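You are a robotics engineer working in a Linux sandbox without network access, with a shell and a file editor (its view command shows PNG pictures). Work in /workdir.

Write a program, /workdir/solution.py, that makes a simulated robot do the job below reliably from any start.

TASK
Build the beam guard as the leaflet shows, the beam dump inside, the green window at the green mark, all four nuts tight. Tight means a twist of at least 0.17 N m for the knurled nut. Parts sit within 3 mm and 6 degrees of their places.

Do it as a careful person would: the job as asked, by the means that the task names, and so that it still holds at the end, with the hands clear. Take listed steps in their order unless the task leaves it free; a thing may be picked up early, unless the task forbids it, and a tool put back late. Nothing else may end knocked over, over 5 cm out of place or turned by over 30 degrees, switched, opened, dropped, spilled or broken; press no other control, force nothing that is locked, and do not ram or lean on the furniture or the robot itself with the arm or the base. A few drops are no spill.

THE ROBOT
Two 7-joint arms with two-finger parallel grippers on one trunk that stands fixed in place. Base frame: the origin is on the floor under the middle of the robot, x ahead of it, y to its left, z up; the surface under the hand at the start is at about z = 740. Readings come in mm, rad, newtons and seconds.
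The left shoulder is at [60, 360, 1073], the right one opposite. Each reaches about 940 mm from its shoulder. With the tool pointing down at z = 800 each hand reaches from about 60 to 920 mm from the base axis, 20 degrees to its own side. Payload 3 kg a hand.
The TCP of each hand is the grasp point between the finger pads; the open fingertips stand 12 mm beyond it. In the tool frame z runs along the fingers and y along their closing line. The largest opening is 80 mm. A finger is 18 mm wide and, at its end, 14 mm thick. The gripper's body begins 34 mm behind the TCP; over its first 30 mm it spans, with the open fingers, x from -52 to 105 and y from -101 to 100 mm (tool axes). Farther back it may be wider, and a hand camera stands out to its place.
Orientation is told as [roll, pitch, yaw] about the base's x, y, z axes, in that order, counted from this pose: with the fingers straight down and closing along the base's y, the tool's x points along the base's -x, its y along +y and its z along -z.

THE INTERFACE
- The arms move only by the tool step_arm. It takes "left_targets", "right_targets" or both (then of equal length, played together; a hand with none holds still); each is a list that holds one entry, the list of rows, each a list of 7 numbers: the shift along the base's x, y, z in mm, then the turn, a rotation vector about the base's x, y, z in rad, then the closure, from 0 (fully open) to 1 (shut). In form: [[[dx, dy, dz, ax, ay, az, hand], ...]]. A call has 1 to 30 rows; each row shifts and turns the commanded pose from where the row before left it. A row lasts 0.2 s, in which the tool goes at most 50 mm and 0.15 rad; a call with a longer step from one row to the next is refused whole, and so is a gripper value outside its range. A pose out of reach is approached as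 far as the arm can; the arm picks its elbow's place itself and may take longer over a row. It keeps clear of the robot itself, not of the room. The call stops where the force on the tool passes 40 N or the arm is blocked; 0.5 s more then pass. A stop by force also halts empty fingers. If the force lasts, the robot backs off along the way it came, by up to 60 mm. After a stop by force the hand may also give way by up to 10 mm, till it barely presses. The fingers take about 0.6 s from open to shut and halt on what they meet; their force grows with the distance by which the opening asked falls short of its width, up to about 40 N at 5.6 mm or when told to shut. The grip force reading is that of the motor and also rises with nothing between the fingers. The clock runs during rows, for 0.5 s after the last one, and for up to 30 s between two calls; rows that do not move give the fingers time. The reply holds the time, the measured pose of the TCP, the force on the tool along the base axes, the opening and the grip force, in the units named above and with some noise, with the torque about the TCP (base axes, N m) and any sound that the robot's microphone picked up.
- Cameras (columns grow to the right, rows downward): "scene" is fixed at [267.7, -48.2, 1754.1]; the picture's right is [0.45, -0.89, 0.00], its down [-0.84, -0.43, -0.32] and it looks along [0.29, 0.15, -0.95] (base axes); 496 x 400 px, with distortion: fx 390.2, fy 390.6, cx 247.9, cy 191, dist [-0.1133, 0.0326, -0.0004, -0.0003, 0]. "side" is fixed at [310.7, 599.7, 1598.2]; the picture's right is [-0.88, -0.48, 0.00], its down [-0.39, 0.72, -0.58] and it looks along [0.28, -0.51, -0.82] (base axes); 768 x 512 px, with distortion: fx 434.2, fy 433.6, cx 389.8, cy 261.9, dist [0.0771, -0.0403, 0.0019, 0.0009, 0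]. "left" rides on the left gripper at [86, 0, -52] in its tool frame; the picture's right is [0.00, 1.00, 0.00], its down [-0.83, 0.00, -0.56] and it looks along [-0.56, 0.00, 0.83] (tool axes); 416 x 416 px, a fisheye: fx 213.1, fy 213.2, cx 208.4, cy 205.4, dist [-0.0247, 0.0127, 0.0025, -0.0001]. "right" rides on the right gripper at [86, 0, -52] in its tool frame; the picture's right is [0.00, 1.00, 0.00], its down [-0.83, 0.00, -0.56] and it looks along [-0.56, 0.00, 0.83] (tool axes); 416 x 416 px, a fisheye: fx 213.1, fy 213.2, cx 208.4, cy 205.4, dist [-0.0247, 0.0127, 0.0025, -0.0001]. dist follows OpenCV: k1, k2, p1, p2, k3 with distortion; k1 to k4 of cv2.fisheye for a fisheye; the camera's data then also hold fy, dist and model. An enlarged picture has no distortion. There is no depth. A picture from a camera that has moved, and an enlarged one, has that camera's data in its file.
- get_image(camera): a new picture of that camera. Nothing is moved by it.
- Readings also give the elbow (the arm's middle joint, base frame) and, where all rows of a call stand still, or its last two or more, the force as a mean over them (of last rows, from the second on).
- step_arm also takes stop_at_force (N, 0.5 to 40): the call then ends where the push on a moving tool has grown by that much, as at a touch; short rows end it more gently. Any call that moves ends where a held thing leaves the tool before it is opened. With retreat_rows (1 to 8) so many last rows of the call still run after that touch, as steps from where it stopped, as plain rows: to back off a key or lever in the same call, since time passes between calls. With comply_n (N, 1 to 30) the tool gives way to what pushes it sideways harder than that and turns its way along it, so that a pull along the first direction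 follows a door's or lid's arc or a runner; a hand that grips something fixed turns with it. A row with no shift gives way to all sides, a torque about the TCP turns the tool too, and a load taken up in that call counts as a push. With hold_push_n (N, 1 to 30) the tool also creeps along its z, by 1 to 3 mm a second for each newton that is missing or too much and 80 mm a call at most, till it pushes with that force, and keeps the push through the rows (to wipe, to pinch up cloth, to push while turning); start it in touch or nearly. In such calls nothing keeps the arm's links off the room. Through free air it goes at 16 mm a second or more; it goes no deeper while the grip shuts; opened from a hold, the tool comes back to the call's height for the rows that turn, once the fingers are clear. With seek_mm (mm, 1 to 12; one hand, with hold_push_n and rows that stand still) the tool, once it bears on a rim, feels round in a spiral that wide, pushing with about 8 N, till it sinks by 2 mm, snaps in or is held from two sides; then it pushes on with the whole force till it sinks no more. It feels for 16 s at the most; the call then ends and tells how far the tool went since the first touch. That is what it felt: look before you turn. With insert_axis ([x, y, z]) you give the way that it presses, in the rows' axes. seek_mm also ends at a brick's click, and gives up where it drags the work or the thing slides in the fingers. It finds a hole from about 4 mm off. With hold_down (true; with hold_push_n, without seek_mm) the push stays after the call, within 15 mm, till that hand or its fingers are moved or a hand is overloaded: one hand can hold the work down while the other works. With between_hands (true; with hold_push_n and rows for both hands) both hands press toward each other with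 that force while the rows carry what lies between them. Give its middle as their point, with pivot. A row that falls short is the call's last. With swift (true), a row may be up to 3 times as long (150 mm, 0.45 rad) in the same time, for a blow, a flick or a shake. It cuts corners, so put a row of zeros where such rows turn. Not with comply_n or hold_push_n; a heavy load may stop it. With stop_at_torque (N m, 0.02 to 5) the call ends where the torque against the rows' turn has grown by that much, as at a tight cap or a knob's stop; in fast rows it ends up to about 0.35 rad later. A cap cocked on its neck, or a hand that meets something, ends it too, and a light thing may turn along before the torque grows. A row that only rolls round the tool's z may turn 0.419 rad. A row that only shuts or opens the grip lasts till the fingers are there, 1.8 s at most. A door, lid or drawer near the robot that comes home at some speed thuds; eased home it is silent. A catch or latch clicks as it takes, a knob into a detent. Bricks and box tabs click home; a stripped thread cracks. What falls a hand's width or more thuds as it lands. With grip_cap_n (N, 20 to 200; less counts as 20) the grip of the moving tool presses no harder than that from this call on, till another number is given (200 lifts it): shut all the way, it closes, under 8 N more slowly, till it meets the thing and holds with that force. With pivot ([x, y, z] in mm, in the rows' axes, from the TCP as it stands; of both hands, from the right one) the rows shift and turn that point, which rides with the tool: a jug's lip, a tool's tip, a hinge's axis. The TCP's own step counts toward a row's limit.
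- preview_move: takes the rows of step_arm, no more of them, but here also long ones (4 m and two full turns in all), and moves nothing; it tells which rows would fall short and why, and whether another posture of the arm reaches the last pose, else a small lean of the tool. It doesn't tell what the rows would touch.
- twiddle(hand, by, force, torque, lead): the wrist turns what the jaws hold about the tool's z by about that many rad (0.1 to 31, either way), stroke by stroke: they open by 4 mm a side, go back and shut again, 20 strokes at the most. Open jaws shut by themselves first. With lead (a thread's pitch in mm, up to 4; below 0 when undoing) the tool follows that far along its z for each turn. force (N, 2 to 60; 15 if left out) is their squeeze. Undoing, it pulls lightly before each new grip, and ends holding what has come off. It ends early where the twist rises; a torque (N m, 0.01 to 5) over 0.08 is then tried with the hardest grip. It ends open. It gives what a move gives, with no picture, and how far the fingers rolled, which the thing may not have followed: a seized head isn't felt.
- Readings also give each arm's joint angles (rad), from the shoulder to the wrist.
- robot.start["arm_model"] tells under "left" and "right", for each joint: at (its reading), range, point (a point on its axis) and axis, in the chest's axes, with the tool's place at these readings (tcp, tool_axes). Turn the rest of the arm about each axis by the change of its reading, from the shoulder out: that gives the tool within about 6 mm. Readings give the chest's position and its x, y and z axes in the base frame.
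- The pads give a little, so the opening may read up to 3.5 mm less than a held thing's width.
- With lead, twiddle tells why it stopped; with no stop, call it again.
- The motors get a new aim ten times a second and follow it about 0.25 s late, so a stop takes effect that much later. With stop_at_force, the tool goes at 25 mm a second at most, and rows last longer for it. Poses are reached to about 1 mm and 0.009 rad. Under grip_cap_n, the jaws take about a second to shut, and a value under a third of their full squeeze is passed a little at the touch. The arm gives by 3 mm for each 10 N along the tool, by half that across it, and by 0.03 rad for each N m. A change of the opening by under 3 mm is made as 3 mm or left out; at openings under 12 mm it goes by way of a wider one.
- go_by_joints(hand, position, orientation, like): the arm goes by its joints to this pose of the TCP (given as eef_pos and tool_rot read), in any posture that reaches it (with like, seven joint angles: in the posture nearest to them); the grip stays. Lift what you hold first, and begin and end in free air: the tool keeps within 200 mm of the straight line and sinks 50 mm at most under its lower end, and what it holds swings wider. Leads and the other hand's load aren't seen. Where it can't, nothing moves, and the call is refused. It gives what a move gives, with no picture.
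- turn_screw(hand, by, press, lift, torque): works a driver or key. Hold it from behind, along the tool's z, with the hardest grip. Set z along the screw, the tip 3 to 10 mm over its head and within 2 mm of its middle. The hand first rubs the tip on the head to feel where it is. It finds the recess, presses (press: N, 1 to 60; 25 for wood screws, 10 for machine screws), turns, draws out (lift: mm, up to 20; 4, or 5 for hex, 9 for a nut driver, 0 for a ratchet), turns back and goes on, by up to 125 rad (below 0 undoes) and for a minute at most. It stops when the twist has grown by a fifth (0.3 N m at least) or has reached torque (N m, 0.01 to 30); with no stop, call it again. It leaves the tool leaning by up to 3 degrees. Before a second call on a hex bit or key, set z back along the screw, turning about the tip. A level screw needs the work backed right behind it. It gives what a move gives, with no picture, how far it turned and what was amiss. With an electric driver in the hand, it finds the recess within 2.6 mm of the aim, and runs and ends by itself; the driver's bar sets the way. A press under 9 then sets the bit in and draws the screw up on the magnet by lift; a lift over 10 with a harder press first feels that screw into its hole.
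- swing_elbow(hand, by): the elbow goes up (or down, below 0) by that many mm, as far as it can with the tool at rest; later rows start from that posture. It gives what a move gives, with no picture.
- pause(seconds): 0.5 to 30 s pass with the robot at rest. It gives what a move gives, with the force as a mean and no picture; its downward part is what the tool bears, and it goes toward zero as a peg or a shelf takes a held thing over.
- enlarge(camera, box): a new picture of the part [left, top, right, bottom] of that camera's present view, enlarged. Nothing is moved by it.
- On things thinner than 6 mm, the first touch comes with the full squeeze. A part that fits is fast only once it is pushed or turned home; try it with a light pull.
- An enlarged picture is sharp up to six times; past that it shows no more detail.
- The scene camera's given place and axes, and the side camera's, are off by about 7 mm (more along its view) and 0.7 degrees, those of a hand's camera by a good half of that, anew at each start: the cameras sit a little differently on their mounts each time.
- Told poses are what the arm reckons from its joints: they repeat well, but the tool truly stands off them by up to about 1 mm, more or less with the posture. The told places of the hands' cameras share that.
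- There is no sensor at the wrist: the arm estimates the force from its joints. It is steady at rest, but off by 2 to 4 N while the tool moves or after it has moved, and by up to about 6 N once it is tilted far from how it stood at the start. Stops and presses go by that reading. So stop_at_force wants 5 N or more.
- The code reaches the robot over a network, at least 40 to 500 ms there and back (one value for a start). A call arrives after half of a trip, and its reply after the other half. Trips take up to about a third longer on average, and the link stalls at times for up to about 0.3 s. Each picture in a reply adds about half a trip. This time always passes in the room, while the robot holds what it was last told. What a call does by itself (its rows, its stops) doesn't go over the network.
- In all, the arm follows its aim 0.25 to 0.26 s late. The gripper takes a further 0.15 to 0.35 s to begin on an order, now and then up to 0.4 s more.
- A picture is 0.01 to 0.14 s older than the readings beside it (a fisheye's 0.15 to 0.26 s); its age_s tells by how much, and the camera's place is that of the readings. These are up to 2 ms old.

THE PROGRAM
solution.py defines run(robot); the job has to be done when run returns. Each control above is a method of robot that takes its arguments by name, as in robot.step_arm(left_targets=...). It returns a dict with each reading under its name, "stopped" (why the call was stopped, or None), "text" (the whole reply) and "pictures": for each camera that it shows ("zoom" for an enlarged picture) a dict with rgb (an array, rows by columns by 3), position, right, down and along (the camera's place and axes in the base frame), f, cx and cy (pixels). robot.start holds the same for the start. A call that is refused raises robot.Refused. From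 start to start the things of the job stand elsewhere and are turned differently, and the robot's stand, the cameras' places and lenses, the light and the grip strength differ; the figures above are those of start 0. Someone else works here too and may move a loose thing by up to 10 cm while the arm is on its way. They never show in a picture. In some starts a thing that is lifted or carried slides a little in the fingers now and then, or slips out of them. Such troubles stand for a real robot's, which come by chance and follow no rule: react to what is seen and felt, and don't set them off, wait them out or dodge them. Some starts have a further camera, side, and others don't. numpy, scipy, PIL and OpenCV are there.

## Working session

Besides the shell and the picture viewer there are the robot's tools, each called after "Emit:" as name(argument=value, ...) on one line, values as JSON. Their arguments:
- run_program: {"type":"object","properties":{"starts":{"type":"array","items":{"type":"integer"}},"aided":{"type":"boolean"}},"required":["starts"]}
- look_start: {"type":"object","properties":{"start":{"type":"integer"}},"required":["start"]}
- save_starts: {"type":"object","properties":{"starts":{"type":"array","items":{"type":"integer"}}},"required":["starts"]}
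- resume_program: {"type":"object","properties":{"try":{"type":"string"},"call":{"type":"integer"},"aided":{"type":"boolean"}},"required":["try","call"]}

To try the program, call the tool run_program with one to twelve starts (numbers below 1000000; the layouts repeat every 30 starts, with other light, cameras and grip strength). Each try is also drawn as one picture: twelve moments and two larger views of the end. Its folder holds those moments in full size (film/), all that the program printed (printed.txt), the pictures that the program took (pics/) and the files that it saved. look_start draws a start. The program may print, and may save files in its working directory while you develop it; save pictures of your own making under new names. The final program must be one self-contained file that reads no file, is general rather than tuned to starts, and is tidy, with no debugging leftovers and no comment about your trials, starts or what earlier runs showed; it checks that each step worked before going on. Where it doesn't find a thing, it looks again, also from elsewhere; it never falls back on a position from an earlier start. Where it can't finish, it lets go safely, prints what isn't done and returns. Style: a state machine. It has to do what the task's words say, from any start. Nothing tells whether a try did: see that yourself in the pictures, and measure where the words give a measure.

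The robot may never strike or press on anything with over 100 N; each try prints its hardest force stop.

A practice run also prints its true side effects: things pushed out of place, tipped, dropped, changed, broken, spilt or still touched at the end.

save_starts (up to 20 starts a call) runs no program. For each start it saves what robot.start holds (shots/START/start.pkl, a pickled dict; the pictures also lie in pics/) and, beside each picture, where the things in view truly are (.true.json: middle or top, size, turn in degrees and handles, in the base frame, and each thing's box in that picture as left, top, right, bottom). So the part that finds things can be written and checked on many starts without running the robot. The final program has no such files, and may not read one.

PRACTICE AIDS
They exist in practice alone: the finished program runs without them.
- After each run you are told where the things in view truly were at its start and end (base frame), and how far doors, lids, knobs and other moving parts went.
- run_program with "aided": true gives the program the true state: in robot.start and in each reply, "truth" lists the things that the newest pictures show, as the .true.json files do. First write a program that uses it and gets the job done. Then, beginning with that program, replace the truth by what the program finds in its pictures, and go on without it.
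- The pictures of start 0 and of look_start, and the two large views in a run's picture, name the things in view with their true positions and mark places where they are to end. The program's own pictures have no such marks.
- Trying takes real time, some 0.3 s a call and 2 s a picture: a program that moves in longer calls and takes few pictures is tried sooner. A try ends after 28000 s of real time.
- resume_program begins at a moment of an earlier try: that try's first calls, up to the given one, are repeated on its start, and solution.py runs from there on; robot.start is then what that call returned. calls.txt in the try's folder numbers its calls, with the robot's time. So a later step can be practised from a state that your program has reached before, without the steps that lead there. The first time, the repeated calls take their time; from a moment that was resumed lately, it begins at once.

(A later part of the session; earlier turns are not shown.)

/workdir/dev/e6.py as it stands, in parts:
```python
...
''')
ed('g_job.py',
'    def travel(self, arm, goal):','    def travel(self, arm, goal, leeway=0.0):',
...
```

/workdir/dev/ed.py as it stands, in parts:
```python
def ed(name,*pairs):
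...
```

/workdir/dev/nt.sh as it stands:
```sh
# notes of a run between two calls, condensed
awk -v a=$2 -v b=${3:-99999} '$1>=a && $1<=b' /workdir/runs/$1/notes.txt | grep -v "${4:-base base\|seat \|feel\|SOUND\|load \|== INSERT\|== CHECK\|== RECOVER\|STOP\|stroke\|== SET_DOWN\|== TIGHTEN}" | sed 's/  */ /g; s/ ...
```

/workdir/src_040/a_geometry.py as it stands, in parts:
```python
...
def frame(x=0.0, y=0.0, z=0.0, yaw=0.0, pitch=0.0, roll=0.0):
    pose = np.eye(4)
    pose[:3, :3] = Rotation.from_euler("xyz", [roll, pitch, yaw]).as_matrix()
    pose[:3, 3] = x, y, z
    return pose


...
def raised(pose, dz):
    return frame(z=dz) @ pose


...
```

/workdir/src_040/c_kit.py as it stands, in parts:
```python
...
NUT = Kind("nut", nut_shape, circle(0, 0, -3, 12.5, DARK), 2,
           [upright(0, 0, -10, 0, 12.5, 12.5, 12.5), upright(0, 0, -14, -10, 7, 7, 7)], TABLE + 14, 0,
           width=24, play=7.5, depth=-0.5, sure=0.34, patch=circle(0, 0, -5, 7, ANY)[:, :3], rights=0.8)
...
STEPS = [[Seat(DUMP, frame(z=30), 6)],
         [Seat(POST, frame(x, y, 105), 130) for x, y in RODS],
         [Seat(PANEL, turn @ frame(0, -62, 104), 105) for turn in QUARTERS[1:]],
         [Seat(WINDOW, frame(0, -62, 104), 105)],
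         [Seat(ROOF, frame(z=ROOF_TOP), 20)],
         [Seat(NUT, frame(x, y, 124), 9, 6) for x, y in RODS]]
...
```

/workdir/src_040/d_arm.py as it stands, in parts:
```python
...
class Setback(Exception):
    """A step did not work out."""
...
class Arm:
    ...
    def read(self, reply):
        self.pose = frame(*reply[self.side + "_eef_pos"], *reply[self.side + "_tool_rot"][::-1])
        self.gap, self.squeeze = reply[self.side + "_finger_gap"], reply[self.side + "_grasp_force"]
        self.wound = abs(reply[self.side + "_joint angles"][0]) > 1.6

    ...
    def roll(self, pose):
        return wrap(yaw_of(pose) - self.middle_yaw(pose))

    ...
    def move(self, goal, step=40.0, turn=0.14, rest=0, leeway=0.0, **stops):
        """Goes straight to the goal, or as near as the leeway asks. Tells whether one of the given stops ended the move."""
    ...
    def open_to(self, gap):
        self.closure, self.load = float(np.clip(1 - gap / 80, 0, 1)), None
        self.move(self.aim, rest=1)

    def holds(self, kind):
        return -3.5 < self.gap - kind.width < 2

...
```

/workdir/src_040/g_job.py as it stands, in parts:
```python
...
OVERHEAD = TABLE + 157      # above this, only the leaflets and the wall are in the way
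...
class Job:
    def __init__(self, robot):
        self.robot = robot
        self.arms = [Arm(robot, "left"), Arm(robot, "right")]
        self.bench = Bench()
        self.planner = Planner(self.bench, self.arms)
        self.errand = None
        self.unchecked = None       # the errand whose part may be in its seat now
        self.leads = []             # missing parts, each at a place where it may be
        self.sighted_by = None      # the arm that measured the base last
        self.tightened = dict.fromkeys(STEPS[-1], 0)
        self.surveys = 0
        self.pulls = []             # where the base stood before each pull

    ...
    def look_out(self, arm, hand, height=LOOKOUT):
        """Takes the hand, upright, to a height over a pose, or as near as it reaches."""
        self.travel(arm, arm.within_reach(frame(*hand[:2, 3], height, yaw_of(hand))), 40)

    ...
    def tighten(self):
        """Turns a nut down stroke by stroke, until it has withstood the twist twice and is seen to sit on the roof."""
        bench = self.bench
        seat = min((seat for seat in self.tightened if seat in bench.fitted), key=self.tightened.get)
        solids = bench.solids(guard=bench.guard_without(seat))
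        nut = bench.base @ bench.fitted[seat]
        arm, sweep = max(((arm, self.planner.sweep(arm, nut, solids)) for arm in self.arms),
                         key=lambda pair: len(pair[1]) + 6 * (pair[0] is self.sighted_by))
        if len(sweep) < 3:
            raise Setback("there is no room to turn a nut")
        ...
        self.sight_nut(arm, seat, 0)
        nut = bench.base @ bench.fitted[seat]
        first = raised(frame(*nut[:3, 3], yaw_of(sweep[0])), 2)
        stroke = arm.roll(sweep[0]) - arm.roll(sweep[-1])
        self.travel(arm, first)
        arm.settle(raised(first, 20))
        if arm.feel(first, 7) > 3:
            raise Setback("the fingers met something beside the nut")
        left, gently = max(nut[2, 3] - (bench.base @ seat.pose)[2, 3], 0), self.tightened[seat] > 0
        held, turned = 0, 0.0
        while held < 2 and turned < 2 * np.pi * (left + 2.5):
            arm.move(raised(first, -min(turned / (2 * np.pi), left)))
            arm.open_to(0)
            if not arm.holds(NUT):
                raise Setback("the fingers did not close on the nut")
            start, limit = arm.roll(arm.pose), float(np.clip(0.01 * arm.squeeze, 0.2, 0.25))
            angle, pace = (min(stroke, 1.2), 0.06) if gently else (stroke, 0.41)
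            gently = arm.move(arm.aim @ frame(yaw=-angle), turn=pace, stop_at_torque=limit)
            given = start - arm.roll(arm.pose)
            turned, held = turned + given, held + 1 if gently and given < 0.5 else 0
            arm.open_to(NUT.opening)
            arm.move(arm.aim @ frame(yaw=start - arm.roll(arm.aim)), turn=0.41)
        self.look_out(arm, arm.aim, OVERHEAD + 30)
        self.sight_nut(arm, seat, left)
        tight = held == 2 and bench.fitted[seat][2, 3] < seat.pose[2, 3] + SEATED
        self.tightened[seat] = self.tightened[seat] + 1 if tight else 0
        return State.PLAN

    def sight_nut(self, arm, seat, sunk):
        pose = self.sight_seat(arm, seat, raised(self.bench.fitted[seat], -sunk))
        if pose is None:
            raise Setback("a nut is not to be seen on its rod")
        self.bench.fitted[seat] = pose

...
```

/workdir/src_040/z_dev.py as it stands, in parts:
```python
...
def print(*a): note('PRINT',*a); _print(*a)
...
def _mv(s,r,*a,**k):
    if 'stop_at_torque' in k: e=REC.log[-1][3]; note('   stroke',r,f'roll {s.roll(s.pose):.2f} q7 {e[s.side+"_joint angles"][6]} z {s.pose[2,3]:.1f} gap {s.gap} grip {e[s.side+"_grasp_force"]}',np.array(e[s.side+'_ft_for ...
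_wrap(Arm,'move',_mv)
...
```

```bash
cd /workdir/dev; cat > e2.py <<'E'
from ed import ed
ed('g_job.py',
'''        self.tightened = dict.fromkeys(STEPS[-1], 0)
''','''        self.tightened = dict.fromkeys(STEPS[-1], 0)     # how often in a row each nut was found tight
        self.to_run = {seat: 2 * np.pi * (seat.thread + 0.1) for seat in STEPS[-1]}
''',
'''        """Turns a nut down stroke by stroke, until it has withstood the twist twice and is seen to sit on the roof."""''',
'''        """Screws a nut down. It counts as tight if it withstands the twist and is seen to sit on the roof."""''',
('        left, gently = max(nut','        self.look_out(arm, arm.aim, OVERHEAD + 30)\n        self.sight_nut(arm, seat, left)'),
'''        left = max(nut[2, 3] - (bench.base @ seat.pose)[2, 3], 0)
        withstood = self.screw(arm, seat, first, stroke, left)
''',
'tight = held == 2 and bench','tight = withstood and bench',
'''    def sight_nut(self, arm, seat, sunk):''',
'''    def screw(self, arm, seat, first, stroke, left):
        """Turns a nut stroke by stroke and follows it down. Since the twist reading gives false stops, the nut first runs
        the whole length of its thread. Tells whether it then withstood the twist twice in a row."""
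        held, turned, gently = 0, 0.0, True
        while held < 2 and turned < 2 * np.pi * (left + 2.5):
            arm.move(raised(first, -min(turned / (2 * np.pi), left)))
            arm.open_to(0)
            if not arm.holds(NUT):
                raise Setback("the fingers did not close on the nut")
            start, running = arm.roll(arm.pose), self.to_run[seat] > 0.1
            if running:
                arm.move(arm.aim @ frame(yaw=-min(stroke, self.to_run[seat])), turn=0.41)
            else:
                angle, pace = (min(stroke, 1.2), 0.06) if gently else (stroke, 0.41)
                limit = float(np.clip(0.01 * arm.squeeze, 0.2, 0.25))
                gently = arm.move(arm.aim @ frame(yaw=-angle), turn=pace, stop_at_torque=limit)
            given = start - arm.roll(arm.pose)
            turned, held = turned + given, held + 1 if gently and given < 0.5 and not running else 0
            self.to_run[seat] -= given
            arm.open_to(NUT.opening)
            arm.move(arm.aim @ frame(yaw=start - arm.roll(arm.aim)), turn=0.41)
        return held == 2

    def sight_nut(self, arm, seat, sunk):''')
ed('z_dev.py',"    if 'stop_at_torque' in k: e=","    if 'stop_at_torque' in k or (k.get('turn')==.41 and s.closure==1): e=")
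E
python3 e2.py; sed -n '/def tighten/,/def sight_nut/p' ../src/g_job.py | head -32; python3 - <<'E'
import pickle,glob,numpy as np
# slip on tight nuts: how far did the base turn, and the weakest squeeze
import re
g=[]
for f in glob.glob('/workdir/runs/0[234]*/notes.txt'):
    v=[float(x) for x in re.findall(r'stroke .* grip (\S+)',open(f).read())]
    if v: g.append(np.median(v))
print(len(g),np.percentile(g,[0,2,10,50,90,100]))
E
```

```text
    def tighten(self):
        """Screws a nut down. It counts as tight if it withstands the twist and is seen to sit on the roof."""
        bench = self.bench
        seat = min((seat for seat in self.tightened if seat in bench.fitted), key=self.tightened.get)
        solids = bench.solids(guard=bench.guard_without(seat))
        nut = bench.base @ bench.fitted[seat]
        arm, sweep = max(((arm, self.planner.sweep(arm, nut, solids)) for arm in self.arms),
                         key=lambda pair: len(pair[1]) + 6 * (pair[0] is self.sighted_by))
        if len(sweep) < 3:
            raise Setback("there is no room to turn a nut")
        self.clear_way(arm)
        self.look_out(arm, sweep[0], OVERHEAD + 30)
        arm.open_to(NUT.opening)
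        self.sight_nut(arm, seat, 0)
        nut = bench.base @ bench.fitted[seat]
        first = raised(frame(*nut[:3, 3], yaw_of(sweep[0])), 2)
        stroke = arm.roll(sweep[0]) - arm.roll(sweep[-1])
        self.travel(arm, first)
        arm.settle(raised(first, 20))
        if arm.feel(first, 7) > 3:
            raise Setback("the fingers met something beside the nut")
        left = max(nut[2, 3] - (bench.base @ seat.pose)[2, 3], 0)
        withstood = self.screw(arm, seat, first, stroke, left)
        self.look_out(arm, arm.aim, OVERHEAD + 30)
        self.sight_nut(arm, seat, left)
        tight = withstood and bench.fitted[seat][2, 3] < seat.pose[2, 3] + SEATED
        self.tightened[seat] = self.tightened[seat] + 1 if tight else 0
        return State.PLAN

    def screw(self, arm, seat, first, stroke, left):
        """Turns a nut stroke by stroke and follows it down. Since the twist reading gives false stops, the nut first runs
        the whole length of its thread. Tells whether it then withstood the twist twice in a row."""
114 [19.9  20.05 23.3  34.1  41.95 45.  ]
```

```bash
cd /workdir/dev; python3 - <<'E'
from ed import ed
ed('g_job.py','''Since the twist reading gives false stops, the nut first runs
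        the whole length of its thread. Tells''','''As the twist reading is coarse, the nut first runs the whole
        length of its thread. Tells''')
E
cd ..; sh mk.sh z_dev.py 0; awk 'length>128' src/[a-g]_*.py | head
```

```text
(no output)
```

Emit:
run_program(starts=[322,323,324,325,326,327,328,329,330,331,332,333])

```text
start 322: the program ran to its end; ended at 1813 s after 1099 calls; force stops 0; side effects: none; picture: runs/041_start322/film.png
truly, at the start (base frame, mm): guard base middle [516.0, 0.0, 809.0], turned -83.0 degrees; beam dump middle [516.0, 235.0, 758.0], turned 151.0 degrees; guard panel middle [592.0, -225.0, 798.0], turned -81.0 degrees; guard panel middle [468.0, -244.0, 798.0], turned -81.0 degrees; guard panel middle [551.0, -231.0, 798.0], turned -81.0 degrees; laser window middle [509.0, -238.0, 798.0], turned -81.0 degrees; slotted post middle [311.0, -109.0, 795.0], turned -36.0 degrees; slotted post middle [331.0, -303.0, 795.0], turned 31.0 degrees; slotted post middle [653.0, -71.0, 795.0], turned 138.0 degrees; slotted post middle [616.0, 338.0, 795.0], turned 139.0 degrees; guard roof middle [339.0, 223.0, 755.0], turned -11.0 degrees; knurled nut middle [301.0, 34.0, 747.0], turned 13.0 degrees; knurled nut middle [372.0, 45.0, 755.0], turned -85.0 degrees; knurled nut middle [376.0, 4.0, 755.0], turned -85.0 degrees; knurled nut middle [386.0, -128.0, 747.0], turned -107.0 degrees; panel rack middle [530.0, -234.0, 753.0], turned -81.0 degrees
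truly, at the end (base frame, mm): guard base middle [515.0, 0.0, 809.0], turned -83.0 degrees; beam dump middle [514.0, 0.0, 766.0], turned -127.0 degrees; guard panel middle [507.0, 62.0, 806.0], turned -173.0 degrees; guard panel middle [576.0, 8.0, 806.0], turned -83.0 degrees; guard panel middle [522.0, -61.0, 806.0], turned -173.0 degrees; laser window middle [454.0, -6.0, 806.0], turned -83.0 degrees; slotted post middle [569.0, 69.0, 804.0], turned 7.0 degrees; slotted post middle [461.0, -69.0, 804.0], turned -173.0 degrees; slotted post middle [584.0, -54.0, 804.0], turned 7.0 degrees; slotted post middle [446.0, 54.0, 804.0], turned 98.0 degrees; guard roof middle [514.0, 0.0, 874.0], turned -173.0 degrees; knurled nut middle [584.0, -54.0, 871.0], turned 53.0 degrees; knurled nut middle [461.0, -69.0, 871.0], turned -143.0 degrees; knurled nut middle [446.0, 54.0, 871.0], turned 62.0 degrees; knurled nut middle [569.0, 69.0, 871.0], turned -83.0 degrees; clamp bar middle [386.0, -650.0, 761.0], turned -90.0 degrees
INSERT: the post has slipped out
INSERT: the post has slipped out
The nut stops 12 mm over its place.
The beam guard is built and its nuts are tight.

start 323: the program ran to its end; ended at 1813 s after 953 calls; force stops 0; side effects: none; picture: runs/041_start323/film.png
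truly, at the start (base frame, mm): guard base middle [550.0, -6.0, 809.0], turned -86.0 degrees; beam dump middle [659.0, 149.0, 758.0], turned 80.0 degrees; guard panel middle [640.0, -242.0, 798.0], turned -83.0 degrees; guard panel middle [515.0, -256.0, 798.0], turned -83.0 degrees; guard panel middle [598.0, -246.0, 798.0], turned -83.0 degrees; laser window middle [556.0, -251.0, 798.0], turned -83.0 degrees; slotted post middle [677.0, 93.0, 795.0], turned 96.0 degrees; slotted post middle [691.0, -57.0, 795.0], turned 139.0 degrees; slotted post middle [456.0, -344.0, 795.0], turned 70.0 degrees; slotted post middle [639.0, 244.0, 795.0], turned -129.0 degrees; guard roof middle [477.0, 227.0, 755.0], turned 20.0 degrees; knurled nut middle [343.0, 17.0, 747.0], turned 86.0 degrees; knurled nut middle [412.0, -9.0, 755.0], turned -90.0 degrees; knurled nut middle [353.0, -138.0, 747.0], turned 72.0 degrees; knurled nut middle [342.0, -84.0, 747.0], turned -31.0 degrees; panel rack middle [577.0, -249.0, 753.0], turned -83.0 degrees
truly, at the end (base frame, mm): guard base middle [550.0, -6.0, 809.0], turned -87.0 degrees; beam dump middle [550.0, -6.0, 766.0], turned 99.0 degrees; guard panel middle [546.0, 56.0, 806.0], turned -177.0 degrees; guard panel middle [554.0, -67.0, 806.0], turned -177.0 degrees; guard panel middle [612.0, -2.0, 806.0], turned -87.0 degrees; laser window middle [488.0, -10.0, 806.0], turned -87.0 degrees; slotted post middle [484.0, 52.0, 804.0], turned -87.0 degrees; slotted post middle [615.0, -64.0, 804.0], turned 92.0 degrees; slotted post middle [491.0, -71.0, 804.0], turned 4.0 degrees; slotted post middle [608.0, 59.0, 804.0], turned -176.0 degrees; guard roof middle [550.0, -7.0, 874.0], turned 3.0 degrees; knurled nut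 middle [491.0, -72.0, 871.0], turned 147.0 degrees; knurled nut middle [615.0, -64.0, 871.0], turned -43.0 degrees; knurled nut middle [484.0, 52.0, 871.0], turned -52.0 degrees; knurled nut middle [608.0, 60.0, 871.0], turned -73.0 degrees; spacer sleeve middle [390.0, -580.0, 761.0], turned -90.0 degrees
The nut stops 8 mm over its place.
The beam guard is built and its nuts are tight.

start 324: the program ran to its end; ended at 1634 s after 981 calls; force stops 0; side effects: none; picture: runs/041_start324/film.png
truly, at the start (base frame, mm): guard base middle [492.0, -112.0, 809.0], turned -89.0 degrees; beam dump middle [622.0, 94.0, 758.0], turned -10.0 degrees; guard panel middle [586.0, -299.0, 798.0], turned -94.0 degrees; guard panel middle [460.0, -289.0, 798.0], turned -94.0 degrees; guard panel middle [544.0, -296.0, 798.0], turned -94.0 degrees; laser window middle [502.0, -293.0, 798.0], turned -94.0 degrees; slotted post middle [370.0, -385.0, 795.0], turned 123.0 degrees; slotted post middle [288.0, 0.0, 795.0], turned 108.0 degrees; slotted post middle [314.0, -380.0, 795.0], turned -106.0 degrees; slotted post middle [557.0, 67.0, 795.0], turned -122.0 degrees; guard roof middle [400.0, 153.0, 755.0], turned -129.0 degrees; knurled nut middle [362.0, -17.0, 755.0], turned -90.0 degrees; knurled nut middle [362.0, -59.0, 755.0], turned -90.0 degrees; knurled nut middle [309.0, -119.0, 747.0], turned 157.0 degrees; knurled nut middle [398.0, -283.0, 747.0], turned 110.0 degrees; end stop middle [517.0, -480.0, 767.0], turned 0.0 degrees
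truly, at the end (base frame, mm): guard base middle [491.0, -111.0, 809.0], turned -89.0 degrees; beam dump middle [491.0, -112.0, 766.0], turned -84.0 degrees; guard panel middle [492.0, -50.0, 806.0], turned -180.0 degrees; guard panel middle [493.0, -174.0, 806.0], turned -180.0 degrees; guard panel middle [552.0, -111.0, 806.0], turned -90.0 degrees; laser window middle [428.0, -112.0, 806.0], turned -90.0 degrees; slotted post middle [554.0, -173.0, 804.0], turned -178.0 degrees; slotted post middle [552.0, -49.0, 804.0], turned 91.0 degrees; slotted post middle [429.0, -174.0, 804.0], turned 91.0 degrees; slotted post middle [428.0, -50.0, 804.0], turned 0.0 degrees; guard roof middle [491.0, -111.0, 874.0], turned 91.0 degrees; knurled nut middle [553.0, -48.0, 871.0], turned 114.0 degrees; knurled nut middle [429.0, -50.0, 871.0], turned 31.0 degrees; knurled nut middle [430.0, -174.0, 871.0], turned -50.0 degrees; knurled nut middle [554.0, -172.0, 871.0], turned 118.0 degrees; vee block middle [463.0, -569.0, 762.0], turned 0.0 degrees
The beam guard is built and its nuts are tight.

start 325: the program ran to its end; ended at 1573 s after 980 calls; force stops 0; side effects: none; picture: runs/041_start325/film.png
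truly, at the start (base frame, mm): guard base middle [560.0, -35.0, 809.0], turned -100.0 degrees; beam dump middle [718.0, 54.0, 758.0], turned 33.0 degrees; guard panel middle [691.0, -240.0, 798.0], turned -88.0 degrees; guard panel middle [565.0, -244.0, 798.0], turned -88.0 degrees; guard panel middle [649.0, -241.0, 798.0], turned -88.0 degrees; laser window middle [607.0, -242.0, 798.0], turned -88.0 degrees; slotted post middle [695.0, -57.0, 795.0], turned 169.0 degrees; slotted post middle [498.0, -319.0, 795.0], turned 14.0 degrees; slotted post middle [421.0, -314.0, 795.0], turned -140.0 degrees; slotted post middle [466.0, 181.0, 795.0], turned -151.0 degrees; guard roof middle [604.0, 218.0, 755.0], turned 78.0 degrees; knurled nut middle [391.0, 142.0, 747.0], turned -133.0 degrees; knurled nut middle [365.0, 85.0, 747.0], turned 161.0 degrees; knurled nut middle [333.0, -6.0, 747.0], turned 152.0 degrees; knurled nut middle [444.0, -220.0, 747.0], turned 59.0 degrees; panel rack middle [628.0, -242.0, 753.0], turned -88.0 degrees
truly, at the end (base frame, mm): guard base middle [559.0, -34.0, 809.0], turned -100.0 degrees; beam dump middle [559.0, -35.0, 766.0], turned -81.0 degrees; guard panel middle [570.0, 27.0, 806.0], turned 170.0 degrees; guard panel middle [548.0, -96.0, 806.0], turned 170.0 degrees; guard panel middle [621.0, -45.0, 806.0], turned -100.0 degrees; laser window middle [498.0, -23.0, 806.0], turned -100.0 degrees; slotted post middle [487.0, -85.0, 804.0], turned 170.0 degrees; slotted post middle [609.0, -106.0, 804.0], turned -11.0 degrees; slotted post middle [630.0, 16.0, 804.0], turned 171.0 degrees; slotted post middle [508.0, 37.0, 804.0], turned 80.0 degrees; guard roof middle [559.0, -34.0, 874.0], turned 80.0 degrees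; knurled nut middle [609.0, -106.0, 871.0], turned -146.0 degrees; knurled nut middle [487.0, -85.0, 871.0], turned 5.0 degrees; knurled nut middle [630.0, 16.0, 871.0], turned 107.0 degrees; knurled nut middle [508.0, 37.0, 871.0], turned 57.0 degrees; spacer sleeve middle [390.0, -580.0, 761.0], turned -90.0 degrees
The beam guard is built and its nuts are tight.

start 326: the program ran to its end; ended at 1581 s after 976 calls; force stops 0; side effects: none; picture: runs/041_start326/film.png
truly, at the start (base frame, mm): guard base middle [570.0, -76.0, 809.0], turned -1.0 degrees; beam dump middle [648.0, 140.0, 758.0], turned -55.0 degrees; guard panel middle [636.0, -284.0, 798.0], turned -103.0 degrees; guard panel middle [514.0, -255.0, 798.0], turned -103.0 degrees; guard panel middle [596.0, -274.0, 798.0], turned -103.0 degrees; laser window middle [555.0, -264.0, 798.0], turned -103.0 degrees; slotted post middle [570.0, -394.0, 795.0], turned -74.0 degrees; slotted post middle [361.0, -288.0, 795.0], turned -170.0 degrees; slotted post middle [443.0, -290.0, 795.0], turned -52.0 degrees; slotted post middle [637.0, 211.0, 795.0], turned 1.0 degrees; guard roof middle [494.0, 162.0, 755.0], turned 138.0 degrees; knurled nut middle [346.0, 120.0, 747.0], turned 164.0 degrees; knurled nut middle [446.0, -69.0, 747.0], turned -22.0 degrees; knurled nut middle [344.0, -119.0, 747.0], turned 128.0 degrees; knurled nut middle [373.0, -200.0, 747.0], turned 109.0 degrees; end stop middle [567.0, -480.0, 767.0], turned 0.0 degrees
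truly, at the end (base frame, mm): guard base middle [570.0, -76.0, 809.0], turned -1.0 degrees; beam dump middle [570.0, -76.0, 766.0], turned -11.0 degrees; guard panel middle [632.0, -77.0, 806.0], turned -91.0 degrees; guard panel middle [508.0, -76.0, 806.0], turned -91.0 degrees; guard panel middle [572.0, -14.0, 806.0], turned 179.0 degrees; laser window middle [569.0, -138.0, 806.0], turned 179.0 degrees; slotted post middle [507.0, -137.0, 804.0], turned 179.0 degrees; slotted post middle [632.0, -15.0, 804.0], turned -179.0 degrees; slotted post middle [631.0, -139.0, 804.0], turned -89.0 degrees; slotted post middle [508.0, -13.0, 804.0], turned -1.0 degrees; guard roof middle [569.0, -76.0, 874.0], turned -91.0 degrees; knurled nut middle [631.0, -139.0, 871.0], turned -12.0 degrees; knurled nut middle [509.0, -13.0, 871.0], turned 14.0 degrees; knurled nut middle [633.0, -15.0, 871.0], turned 177.0 degrees; knurled nut middle [507.0, -137.0, 871.0], turned -174.0 degrees; spacer sleeve middle [390.0, -630.0, 761.0], turned -90.0 degrees
The roof is not where it was seen.
The beam guard is built and its nuts are tight.

start 327: the program ran to its end; ended at 1423 s after 940 calls; force stops 0; side effects: none; picture: runs/041_start327/film.png
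truly, at the start (base frame, mm): guard base middle [557.0, 20.0, 809.0], turned -90.0 degrees; beam dump middle [709.0, 58.0, 758.0], turned -59.0 degrees; guard panel middle [658.0, -230.0, 798.0], turned -100.0 degrees; guard panel middle [533.0, -209.0, 798.0], turned -100.0 degrees; guard panel middle [616.0, -223.0, 798.0], turned -100.0 degrees; laser window middle [575.0, -216.0, 798.0], turned -100.0 degrees; slotted post middle [441.0, -307.0, 795.0], turned -127.0 degrees; slotted post middle [345.0, -91.0, 795.0], turned 58.0 degrees; slotted post middle [393.0, -170.0, 795.0], turned 11.0 degrees; slotted post middle [692.0, 184.0, 795.0], turned 145.0 degrees; guard roof middle [521.0, 264.0, 755.0], turned -9.0 degrees; knurled nut middle [364.0, 185.0, 747.0], turned -65.0 degrees; knurled nut middle [450.0, 137.0, 747.0], turned -2.0 degrees; knurled nut middle [353.0, 47.0, 747.0], turned 39.0 degrees; knurled nut middle [441.0, -109.0, 747.0], turned 65.0 degrees; end stop middle [567.0, -380.0, 767.0], turned 0.0 degrees
truly, at the end (base frame, mm): guard base middle [557.0, 20.0, 809.0], turned -90.0 degrees; beam dump middle [557.0, 20.0, 766.0], turned 91.0 degrees; guard panel middle [557.0, 83.0, 806.0], turned -180.0 degrees; guard panel middle [557.0, -42.0, 806.0], turned -180.0 degrees; guard panel middle [619.0, 20.0, 806.0], turned -90.0 degrees; laser window middle [495.0, 20.0, 806.0], turned -90.0 degrees; slotted post middle [619.0, -42.0, 804.0], turned 180.0 degrees; slotted post middle [618.0, 82.0, 804.0], turned 90.0 degrees; slotted post middle [494.0, 82.0, 804.0], turned 91.0 degrees; slotted post middle [495.0, -42.0, 804.0], turned -90.0 degrees; guard roof middle [557.0, 20.0, 874.0], turned -90.0 degrees; knurled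 nut middle [495.0, 82.0, 871.0], turned 148.0 degrees; knurled nut middle [495.0, -42.0, 871.0], turned 67.0 degrees; knurled nut middle [619.0, -42.0, 871.0], turned -66.0 degrees; knurled nut middle [619.0, 82.0, 871.0], turned 162.0 degrees; spacer sleeve middle [390.0, -570.0, 761.0], turned -90.0 degrees
The beam guard is built and its nuts are tight.

start 328: the program ran to its end; ended at 903 s after 412 calls; force stops 0; side effects: none; picture: runs/041_start328/film.png
truly, at the start (base frame, mm): guard base middle [549.0, -42.0, 809.0], turned 86.0 degrees; beam dump middle [543.0, 94.0, 758.0], turned -89.0 degrees; guard panel middle [650.0, -233.0, 798.0], turned -84.0 degrees; guard panel middle [525.0, -246.0, 798.0], turned -84.0 degrees; guard panel middle [609.0, -237.0, 798.0], turned -84.0 degrees; laser window middle [567.0, -241.0, 798.0], turned -84.0 degrees; slotted post middle [415.0, -271.0, 795.0], turned 76.0 degrees; slotted post middle [355.0, -283.0, 795.0], turned -98.0 degrees; slotted post middle [399.0, -362.0, 795.0], turned 48.0 degrees; slotted post middle [621.0, 265.0, 795.0], turned 141.0 degrees; guard roof middle [494.0, 219.0, 755.0], turned -178.0 degrees; knurled nut middle [286.0, 131.0, 747.0], turned 169.0 degrees; knurled nut middle [309.0, -35.0, 747.0], turned 58.0 degrees; knurled nut middle [408.0, -69.0, 755.0], turned -88.0 degrees; knurled nut middle [342.0, -140.0, 747.0], turned 65.0 degrees; panel rack middle [588.0, -239.0, 753.0], turned -84.0 degrees
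truly, at the end (base frame, mm): guard base middle [549.0, -42.0, 809.0], turned 86.0 degrees; beam dump middle [635.0, 73.0, 758.0], turned -84.0 degrees; guard panel middle [650.0, -233.0, 798.0], turned -84.0 degrees; guard panel middle [525.0, -246.0, 798.0], turned -84.0 degrees; guard panel middle [609.0, -237.0, 798.0], turned -84.0 degrees; laser window middle [567.0, -241.0, 798.0], turned -84.0 degrees; slotted post middle [415.0, -271.0, 795.0], turned 76.0 degrees; slotted post middle [355.0, -283.0, 795.0], turned -98.0 degrees; slotted post middle [399.0, -362.0, 795.0], turned 48.0 degrees; slotted post middle [621.0, 265.0, 795.0], turned 141.0 degrees; guard roof middle [494.0, 219.0, 755.0], turned -178.0 degrees; knurled nut middle [286.0, 131.0, 747.0], turned 169.0 degrees; knurled nut middle [309.0, -35.0, 747.0], turned 58.0 degrees; knurled nut middle [408.0, -69.0, 755.0], turned -88.0 degrees; knurled nut middle [342.0, -140.0, 747.0], turned 65.0 degrees; spacer sleeve middle [340.0, -580.0, 761.0], turned -90.0 degrees
The beam dump is not where it was seen.
PLAN: no beam dump is to be had
PLAN: no beam dump is to be had
PLAN: no beam dump is to be had
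PLAN: no beam dump is to be had
PLAN: no beam dump is to be had
PLAN: no beam dump is to be had
PLAN: no beam dump is to be had
PLAN: no beam dump is to be had
Not done: beam dump not fitted, post not fitted, post not fitted, post not fitted, post not fitted, blue panel not fitted, blue panel not fitted, blue panel not fitted, green window not fitted, roof not fitted, nut not fitted, nut not fitted, nut not fitted, nut not fitted

start 329: the program ran to its end; ended at 1575 s after 942 calls; force stops 0; side effects: none; picture: runs/041_start329/film.png
truly, at the start (base frame, mm): guard base middle [611.0, -95.0, 809.0], turned -99.0 degrees; beam dump middle [667.0, 69.0, 758.0], turned 105.0 degrees; guard panel middle [703.0, -315.0, 798.0], turned -94.0 degrees; guard panel middle [577.0, -306.0, 798.0], turned -94.0 degrees; guard panel middle [661.0, -312.0, 798.0], turned -94.0 degrees; laser window middle [619.0, -309.0, 798.0], turned -94.0 degrees; slotted post middle [444.0, -289.0, 795.0], turned -172.0 degrees; slotted post middle [618.0, -419.0, 795.0], turned -30.0 degrees; slotted post middle [449.0, -370.0, 795.0], turned -142.0 degrees; slotted post middle [701.0, 130.0, 795.0], turned 56.0 degrees; guard roof middle [524.0, 126.0, 755.0], turned -1.0 degrees; knurled nut middle [394.0, 74.0, 747.0], turned -168.0 degrees; knurled nut middle [458.0, -83.0, 755.0], turned -113.0 degrees; knurled nut middle [391.0, -79.0, 747.0], turned 175.0 degrees; knurled nut middle [473.0, -238.0, 747.0], turned 136.0 degrees; end stop middle [617.0, -480.0, 767.0], turned 0.0 degrees
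truly, at the end (base frame, mm): guard base middle [611.0, -95.0, 809.0], turned -100.0 degrees; beam dump middle [612.0, -96.0, 766.0], turned -10.0 degrees; guard panel middle [623.0, -35.0, 806.0], turned 170.0 degrees; guard panel middle [673.0, -105.0, 806.0], turned -100.0 degrees; guard panel middle [601.0, -156.0, 806.0], turned 170.0 degrees; laser window middle [550.0, -84.0, 806.0], turned -100.0 degrees; slotted post middle [683.0, -45.0, 804.0], turned 171.0 degrees; slotted post middle [540.0, -146.0, 804.0], turned -100.0 degrees; slotted post middle [662.0, -167.0, 804.0], turned -100.0 degrees; slotted post middle [561.0, -24.0, 804.0], turned 80.0 degrees; guard roof middle [612.0, -95.0, 874.0], turned -100.0 degrees; knurled nut middle [540.0, -146.0, 871.0], turned 29.0 degrees; knurled nut middle [683.0, -45.0, 871.0], turned -50.0 degrees; knurled nut middle [561.0, -23.0, 871.0], turned 87.0 degrees; knurled nut middle [662.0, -167.0, 871.0], turned 91.0 degrees; spacer sleeve middle [440.0, -630.0, 761.0], turned -90.0 degrees
The beam guard is built and its nuts are tight.

start 330: the program ran to its end; ended at 1498 s after 961 calls; force stops 0; side effects: none; picture: runs/041_start330/film.png
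truly, at the start (base frame, mm): guard base middle [590.0, 39.0, 809.0], turned -87.0 degrees; beam dump middle [663.0, 267.0, 758.0], turned -107.0 degrees; guard panel middle [660.0, -135.0, 798.0], turned -90.0 degrees; guard panel middle [534.0, -135.0, 798.0], turned -90.0 degrees; guard panel middle [618.0, -135.0, 798.0], turned -90.0 degrees; laser window middle [576.0, -135.0, 798.0], turned -90.0 degrees; slotted post middle [633.0, -252.0, 795.0], turned -58.0 degrees; slotted post middle [390.0, -141.0, 795.0], turned -40.0 degrees; slotted post middle [455.0, -65.0, 795.0], turned 148.0 degrees; slotted post middle [751.0, 254.0, 795.0], turned -40.0 degrees; guard roof middle [416.0, 331.0, 755.0], turned 18.0 degrees; knurled nut middle [337.0, 162.0, 747.0], turned -78.0 degrees; knurled nut middle [445.0, 121.0, 755.0], turned -97.0 degrees; knurled nut middle [363.0, 37.0, 747.0], turned 69.0 degrees; knurled nut middle [368.0, -51.0, 747.0], turned 153.0 degrees; end stop middle [567.0, -330.0, 767.0], turned 0.0 degrees
truly, at the end (base frame, mm): guard base middle [590.0, 39.0, 809.0], turned -87.0 degrees; beam dump middle [590.0, 39.0, 766.0], turned -178.0 degrees; guard panel middle [653.0, 43.0, 806.0], turned -87.0 degrees; guard panel middle [593.0, -23.0, 806.0], turned -177.0 degrees; guard panel middle [587.0, 102.0, 806.0], turned -177.0 degrees; laser window middle [528.0, 36.0, 806.0], turned -87.0 degrees; slotted post middle [531.0, -26.0, 804.0], turned -177.0 degrees; slotted post middle [525.0, 98.0, 804.0], turned 93.0 degrees; slotted post middle [656.0, -19.0, 804.0], turned 92.0 degrees; slotted post middle [649.0, 105.0, 804.0], turned 3.0 degrees; guard roof middle [591.0, 40.0, 874.0], turned 93.0 degrees; knurled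 nut middle [655.0, -19.0, 871.0], turned 142.0 degrees; knurled nut middle [649.0, 105.0, 871.0], turned 99.0 degrees; knurled nut middle [525.0, 98.0, 871.0], turned -35.0 degrees; knurled nut middle [532.0, -26.0, 871.0], turned 100.0 degrees; clamp bar middle [436.0, -600.0, 761.0], turned -90.0 degrees
The nut stops 7 mm over its place.
The nut stops 6 mm over its place.
The nut stops 8 mm over its place.
The beam guard is built and its nuts are tight.

start 331: the program ran to its end; ended at 2026 s after 1229 calls; force stops 0; side effects: none; picture: runs/041_start331/film.png
truly, at the start (base frame, mm): guard base middle [506.0, -127.0, 809.0], turned -91.0 degrees; beam dump middle [631.0, 82.0, 758.0], turned 163.0 degrees; guard panel middle [632.0, -300.0, 798.0], turned -89.0 degrees; guard panel middle [506.0, -303.0, 798.0], turned -89.0 degrees; guard panel middle [590.0, -301.0, 798.0], turned -89.0 degrees; laser window middle [548.0, -302.0, 798.0], turned -89.0 degrees; slotted post middle [414.0, -382.0, 795.0], turned -10.0 degrees; slotted post middle [477.0, -458.0, 795.0], turned 121.0 degrees; slotted post middle [441.0, -285.0, 795.0], turned 16.0 degrees; slotted post middle [659.0, 4.0, 795.0], turned -173.0 degrees; guard roof middle [427.0, 93.0, 755.0], turned -52.0 degrees; knurled nut middle [381.0, -61.0, 747.0], turned -158.0 degrees; knurled nut middle [316.0, -58.0, 747.0], turned 151.0 degrees; knurled nut middle [289.0, -169.0, 747.0], turned 169.0 degrees; knurled nut middle [361.0, -312.0, 755.0], turned -9.0 degrees; guard leaflet middle [807.0, -99.0, 873.0], turned -91.0 degrees
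truly, at the end (base frame, mm): guard base middle [505.0, -126.0, 809.0], turned -91.0 degrees; beam dump middle [506.0, -126.0, 766.0], turned 87.0 degrees; guard panel middle [505.0, -188.0, 806.0], turned 179.0 degrees; guard panel middle [567.0, -126.0, 806.0], turned -91.0 degrees; guard panel middle [506.0, -64.0, 806.0], turned 179.0 degrees; laser window middle [443.0, -126.0, 806.0], turned -91.0 degrees; slotted post middle [568.0, -66.0, 804.0], turned 179.0 degrees; slotted post middle [566.0, -189.0, 804.0], turned 89.0 degrees; slotted post middle [442.0, -188.0, 804.0], turned 0.0 degrees; slotted post middle [444.0, -64.0, 804.0], turned 180.0 degrees; guard roof middle [505.0, -126.0, 874.0], turned 179.0 degrees; knurled nut middle [444.0, -63.0, 871.0], turned -66.0 degrees; knurled nut middle [568.0, -65.0, 871.0], turned 73.0 degrees; knurled nut middle [442.0, -187.0, 871.0], turned 87.0 degrees; knurled nut middle [566.0, -189.0, 871.0], turned -23.0 degrees; vee block middle [463.0, -577.0, 762.0], turned 0.0 degrees
INSERT: the post has slipped out
PICK: the nut has slipped out
PICK: the nut has slipped out
The nut is not where it was seen.
The nut is not where it was seen.
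The beam guard is built and its nuts are tight.

start 332: the program ran to its end; ended at 1870 s after 1062 calls; force stops 0; side effects: none; picture: runs/041_start332/film.png
truly, at the start (base frame, mm): guard base middle [546.0, 67.0, 809.0], turned -86.0 degrees; beam dump middle [596.0, 378.0, 758.0], turned 13.0 degrees; guard panel middle [617.0, -178.0, 798.0], turned -93.0 degrees; guard panel middle [491.0, -172.0, 798.0], turned -93.0 degrees; guard panel middle [575.0, -176.0, 798.0], turned -93.0 degrees; laser window middle [533.0, -174.0, 798.0], turned -93.0 degrees; slotted post middle [340.0, 47.0, 795.0], turned -19.0 degrees; slotted post middle [430.0, -171.0, 795.0], turned -29.0 degrees; slotted post middle [380.0, -51.0, 795.0], turned -3.0 degrees; slotted post middle [663.0, 276.0, 795.0], turned -102.0 degrees; guard roof middle [446.0, 297.0, 755.0], turned 91.0 degrees; knurled nut middle [426.0, 160.0, 751.0], turned -168.0 degrees; knurled nut middle [412.0, 91.0, 755.0], turned -90.0 degrees; knurled nut middle [412.0, 49.0, 755.0], turned -90.0 degrees; knurled nut middle [412.0, 7.0, 755.0], turned -90.0 degrees; end stop middle [567.0, -330.0, 767.0], turned 0.0 degrees
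truly, at the end (base frame, mm): guard base middle [546.0, 67.0, 809.0], turned -86.0 degrees; beam dump middle [547.0, 66.0, 766.0], turned -148.0 degrees; guard panel middle [551.0, 4.0, 806.0], turned -176.0 degrees; guard panel middle [543.0, 129.0, 806.0], turned 4.0 degrees; guard panel middle [609.0, 72.0, 806.0], turned -86.0 degrees; laser window middle [485.0, 62.0, 806.0], turned -86.0 degrees; slotted post middle [489.0, 0.0, 804.0], turned -87.0 degrees; slotted post middle [613.0, 9.0, 804.0], turned 4.0 degrees; slotted post middle [480.0, 124.0, 804.0], turned 5.0 degrees; slotted post middle [604.0, 133.0, 804.0], turned -85.0 degrees; guard roof middle [546.0, 67.0, 874.0], turned -176.0 degrees; knurled nut middle [480.0, 124.0, 871.0], turned -153.0 degrees; knurled nut middle [604.0, 133.0, 871.0], turned -35.0 degrees; knurled nut middle [489.0, 0.0, 871.0], turned -167.0 degrees; knurled nut middle [613.0, 9.0, 871.0], turned 30.0 degrees; clamp bar middle [436.0, -600.0, 761.0], turned -90.0 degrees
The blue panel is not where it was seen.
The beam guard is built and its nuts are tight.

start 333: the program ran to its end; ended at 1614 s after 953 calls; force stops 0; side effects: none; picture: runs/041_start333/film.png
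truly, at the start (base frame, mm): guard base middle [634.0, -50.0, 809.0], turned -84.0 degrees; beam dump middle [648.0, 205.0, 758.0], turned 81.0 degrees; guard panel middle [729.0, -252.0, 798.0], turned -86.0 degrees; guard panel middle [603.0, -261.0, 798.0], turned -86.0 degrees; guard panel middle [687.0, -255.0, 798.0], turned -86.0 degrees; laser window middle [645.0, -258.0, 798.0], turned -86.0 degrees; slotted post middle [458.0, -290.0, 795.0], turned 85.0 degrees; slotted post middle [631.0, -363.0, 795.0], turned -74.0 degrees; slotted post middle [430.0, -155.0, 795.0], turned 20.0 degrees; slotted post middle [754.0, 302.0, 795.0], turned 3.0 degrees; guard roof middle [487.0, 202.0, 755.0], turned -49.0 degrees; knurled nut middle [390.0, 27.0, 747.0], turned -59.0 degrees; knurled nut middle [494.0, 0.0, 755.0], turned -97.0 degrees; knurled nut middle [387.0, -32.0, 747.0], turned 155.0 degrees; knurled nut middle [410.0, -103.0, 747.0], turned 160.0 degrees; panel rack middle [666.0, -256.0, 753.0], turned -86.0 degrees
truly, at the end (base frame, mm): guard base middle [635.0, -50.0, 809.0], turned -84.0 degrees; beam dump middle [635.0, -50.0, 766.0], turned -93.0 degrees; guard panel middle [630.0, 11.0, 806.0], turned -174.0 degrees; guard panel middle [643.0, -111.0, 806.0], turned -174.0 degrees; guard panel middle [697.0, -42.0, 806.0], turned -84.0 degrees; laser window middle [574.0, -57.0, 806.0], turned -84.0 degrees; slotted post middle [703.0, -105.0, 804.0], turned 6.0 degrees; slotted post middle [580.0, -117.0, 804.0], turned -175.0 degrees; slotted post middle [567.0, 6.0, 804.0], turned 96.0 degrees; slotted post middle [691.0, 18.0, 804.0], turned 6.0 degrees; guard roof middle [635.0, -50.0, 874.0], turned 6.0 degrees; knurled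 nut middle [703.0, -105.0, 871.0], turned -130.0 degrees; knurled nut middle [580.0, -118.0, 871.0], turned -66.0 degrees; knurled nut middle [690.0, 18.0, 871.0], turned 138.0 degrees; knurled nut middle [567.0, 6.0, 871.0], turned 144.0 degrees; spacer sleeve middle [440.0, -580.0, 761.0], turned -90.0 degrees
The beam guard is built and its nuts are tight.
```

```bash
cd /workdir; W=260 sh dev/nt.sh 041_start328 0 190 | cut -c1-260 | head -32
```

```text
0 0 odds {}
0 0 == SURVEY
32 52 mount left [0.7 1.31 0.08 0 -0 -0] [548 -42 754 0 -0 85 ]
44 80 mount right [0.09 -1.58 5.39 -0 0 -0 ] [548 -42 754 0 -0 85]
44 80 parts post[621 265 850 0] post[355 -283 850 0] post[415 -271 849 0] post[399 -363 850 0] anel[524 -246 850 0] anel[650 -233 849 0] anel[609 -237 848 0] ndow[567 -241 848 0] roof[493 219 771 0] dump[543 95 777 0] nut[308 -34 754 0] nut[407 -69 762 0] nut[
44 80 == PICK beam dump left [542.62 94.72 776.65 0 0 -105 ] -> [548 -42 784 -0 0 -94] strain 10.7
53 130 loose dump 0.98 [542.86 94. 775 -0 0 ]
57 139 PRINT The beam dump is not where it was seen.
57 139 loose dump 0.51 [543.09 93.48 774 0 -0 ]
57 139 == SEARCH
79 166 hunt 0.81 3s
79 166 strays beam dump [635. 74. 758.][0 -0 -0]
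79 166 PRINT PLAN: no beam dump is to be had
83 191 == SURVEY
103 209 parts post[620 264 847 0] post[398 -364 848 0] post[414 -271 849 0] post[355 -283 850 0] anel[649 -232 850 0] anel[608 -237 849 0] anel[560 -226 849 0] ndow[566 -240 849 0] roof[493 219 770 0] dump[634 74 777 0] nut[340 -139 752 0] nut[285 131 753 0] n
103 209 == SEARCH
126 267 hunt 0.81 5s
126 267 strays beam dump [635. 73. 759.][-0 -0 0]
126 267 PRINT PLAN: no beam dump is to be had
130 292 == SURVEY
150 310 parts post[621 265 850 0] post[399 -362 850 0] post[355 -284 849 0] post[415 -271 848 0] anel[651 -233 848 0] anel[525 -246 849 0] anel[609 -237 848 0] ndow[567 -241 849 0] roof[494 220 770 0] dump[634 74 776 0] nut[308 -34 755 0] nut[407 -69 763 0] nu
150 310 == SEARCH
173 368 hunt 0.81 6s
173 368 strays beam dump [634. 73. 758.][-0 -0 0]
173 368 PRINT PLAN: no beam dump is to be had
177 395 == SURVEY
```

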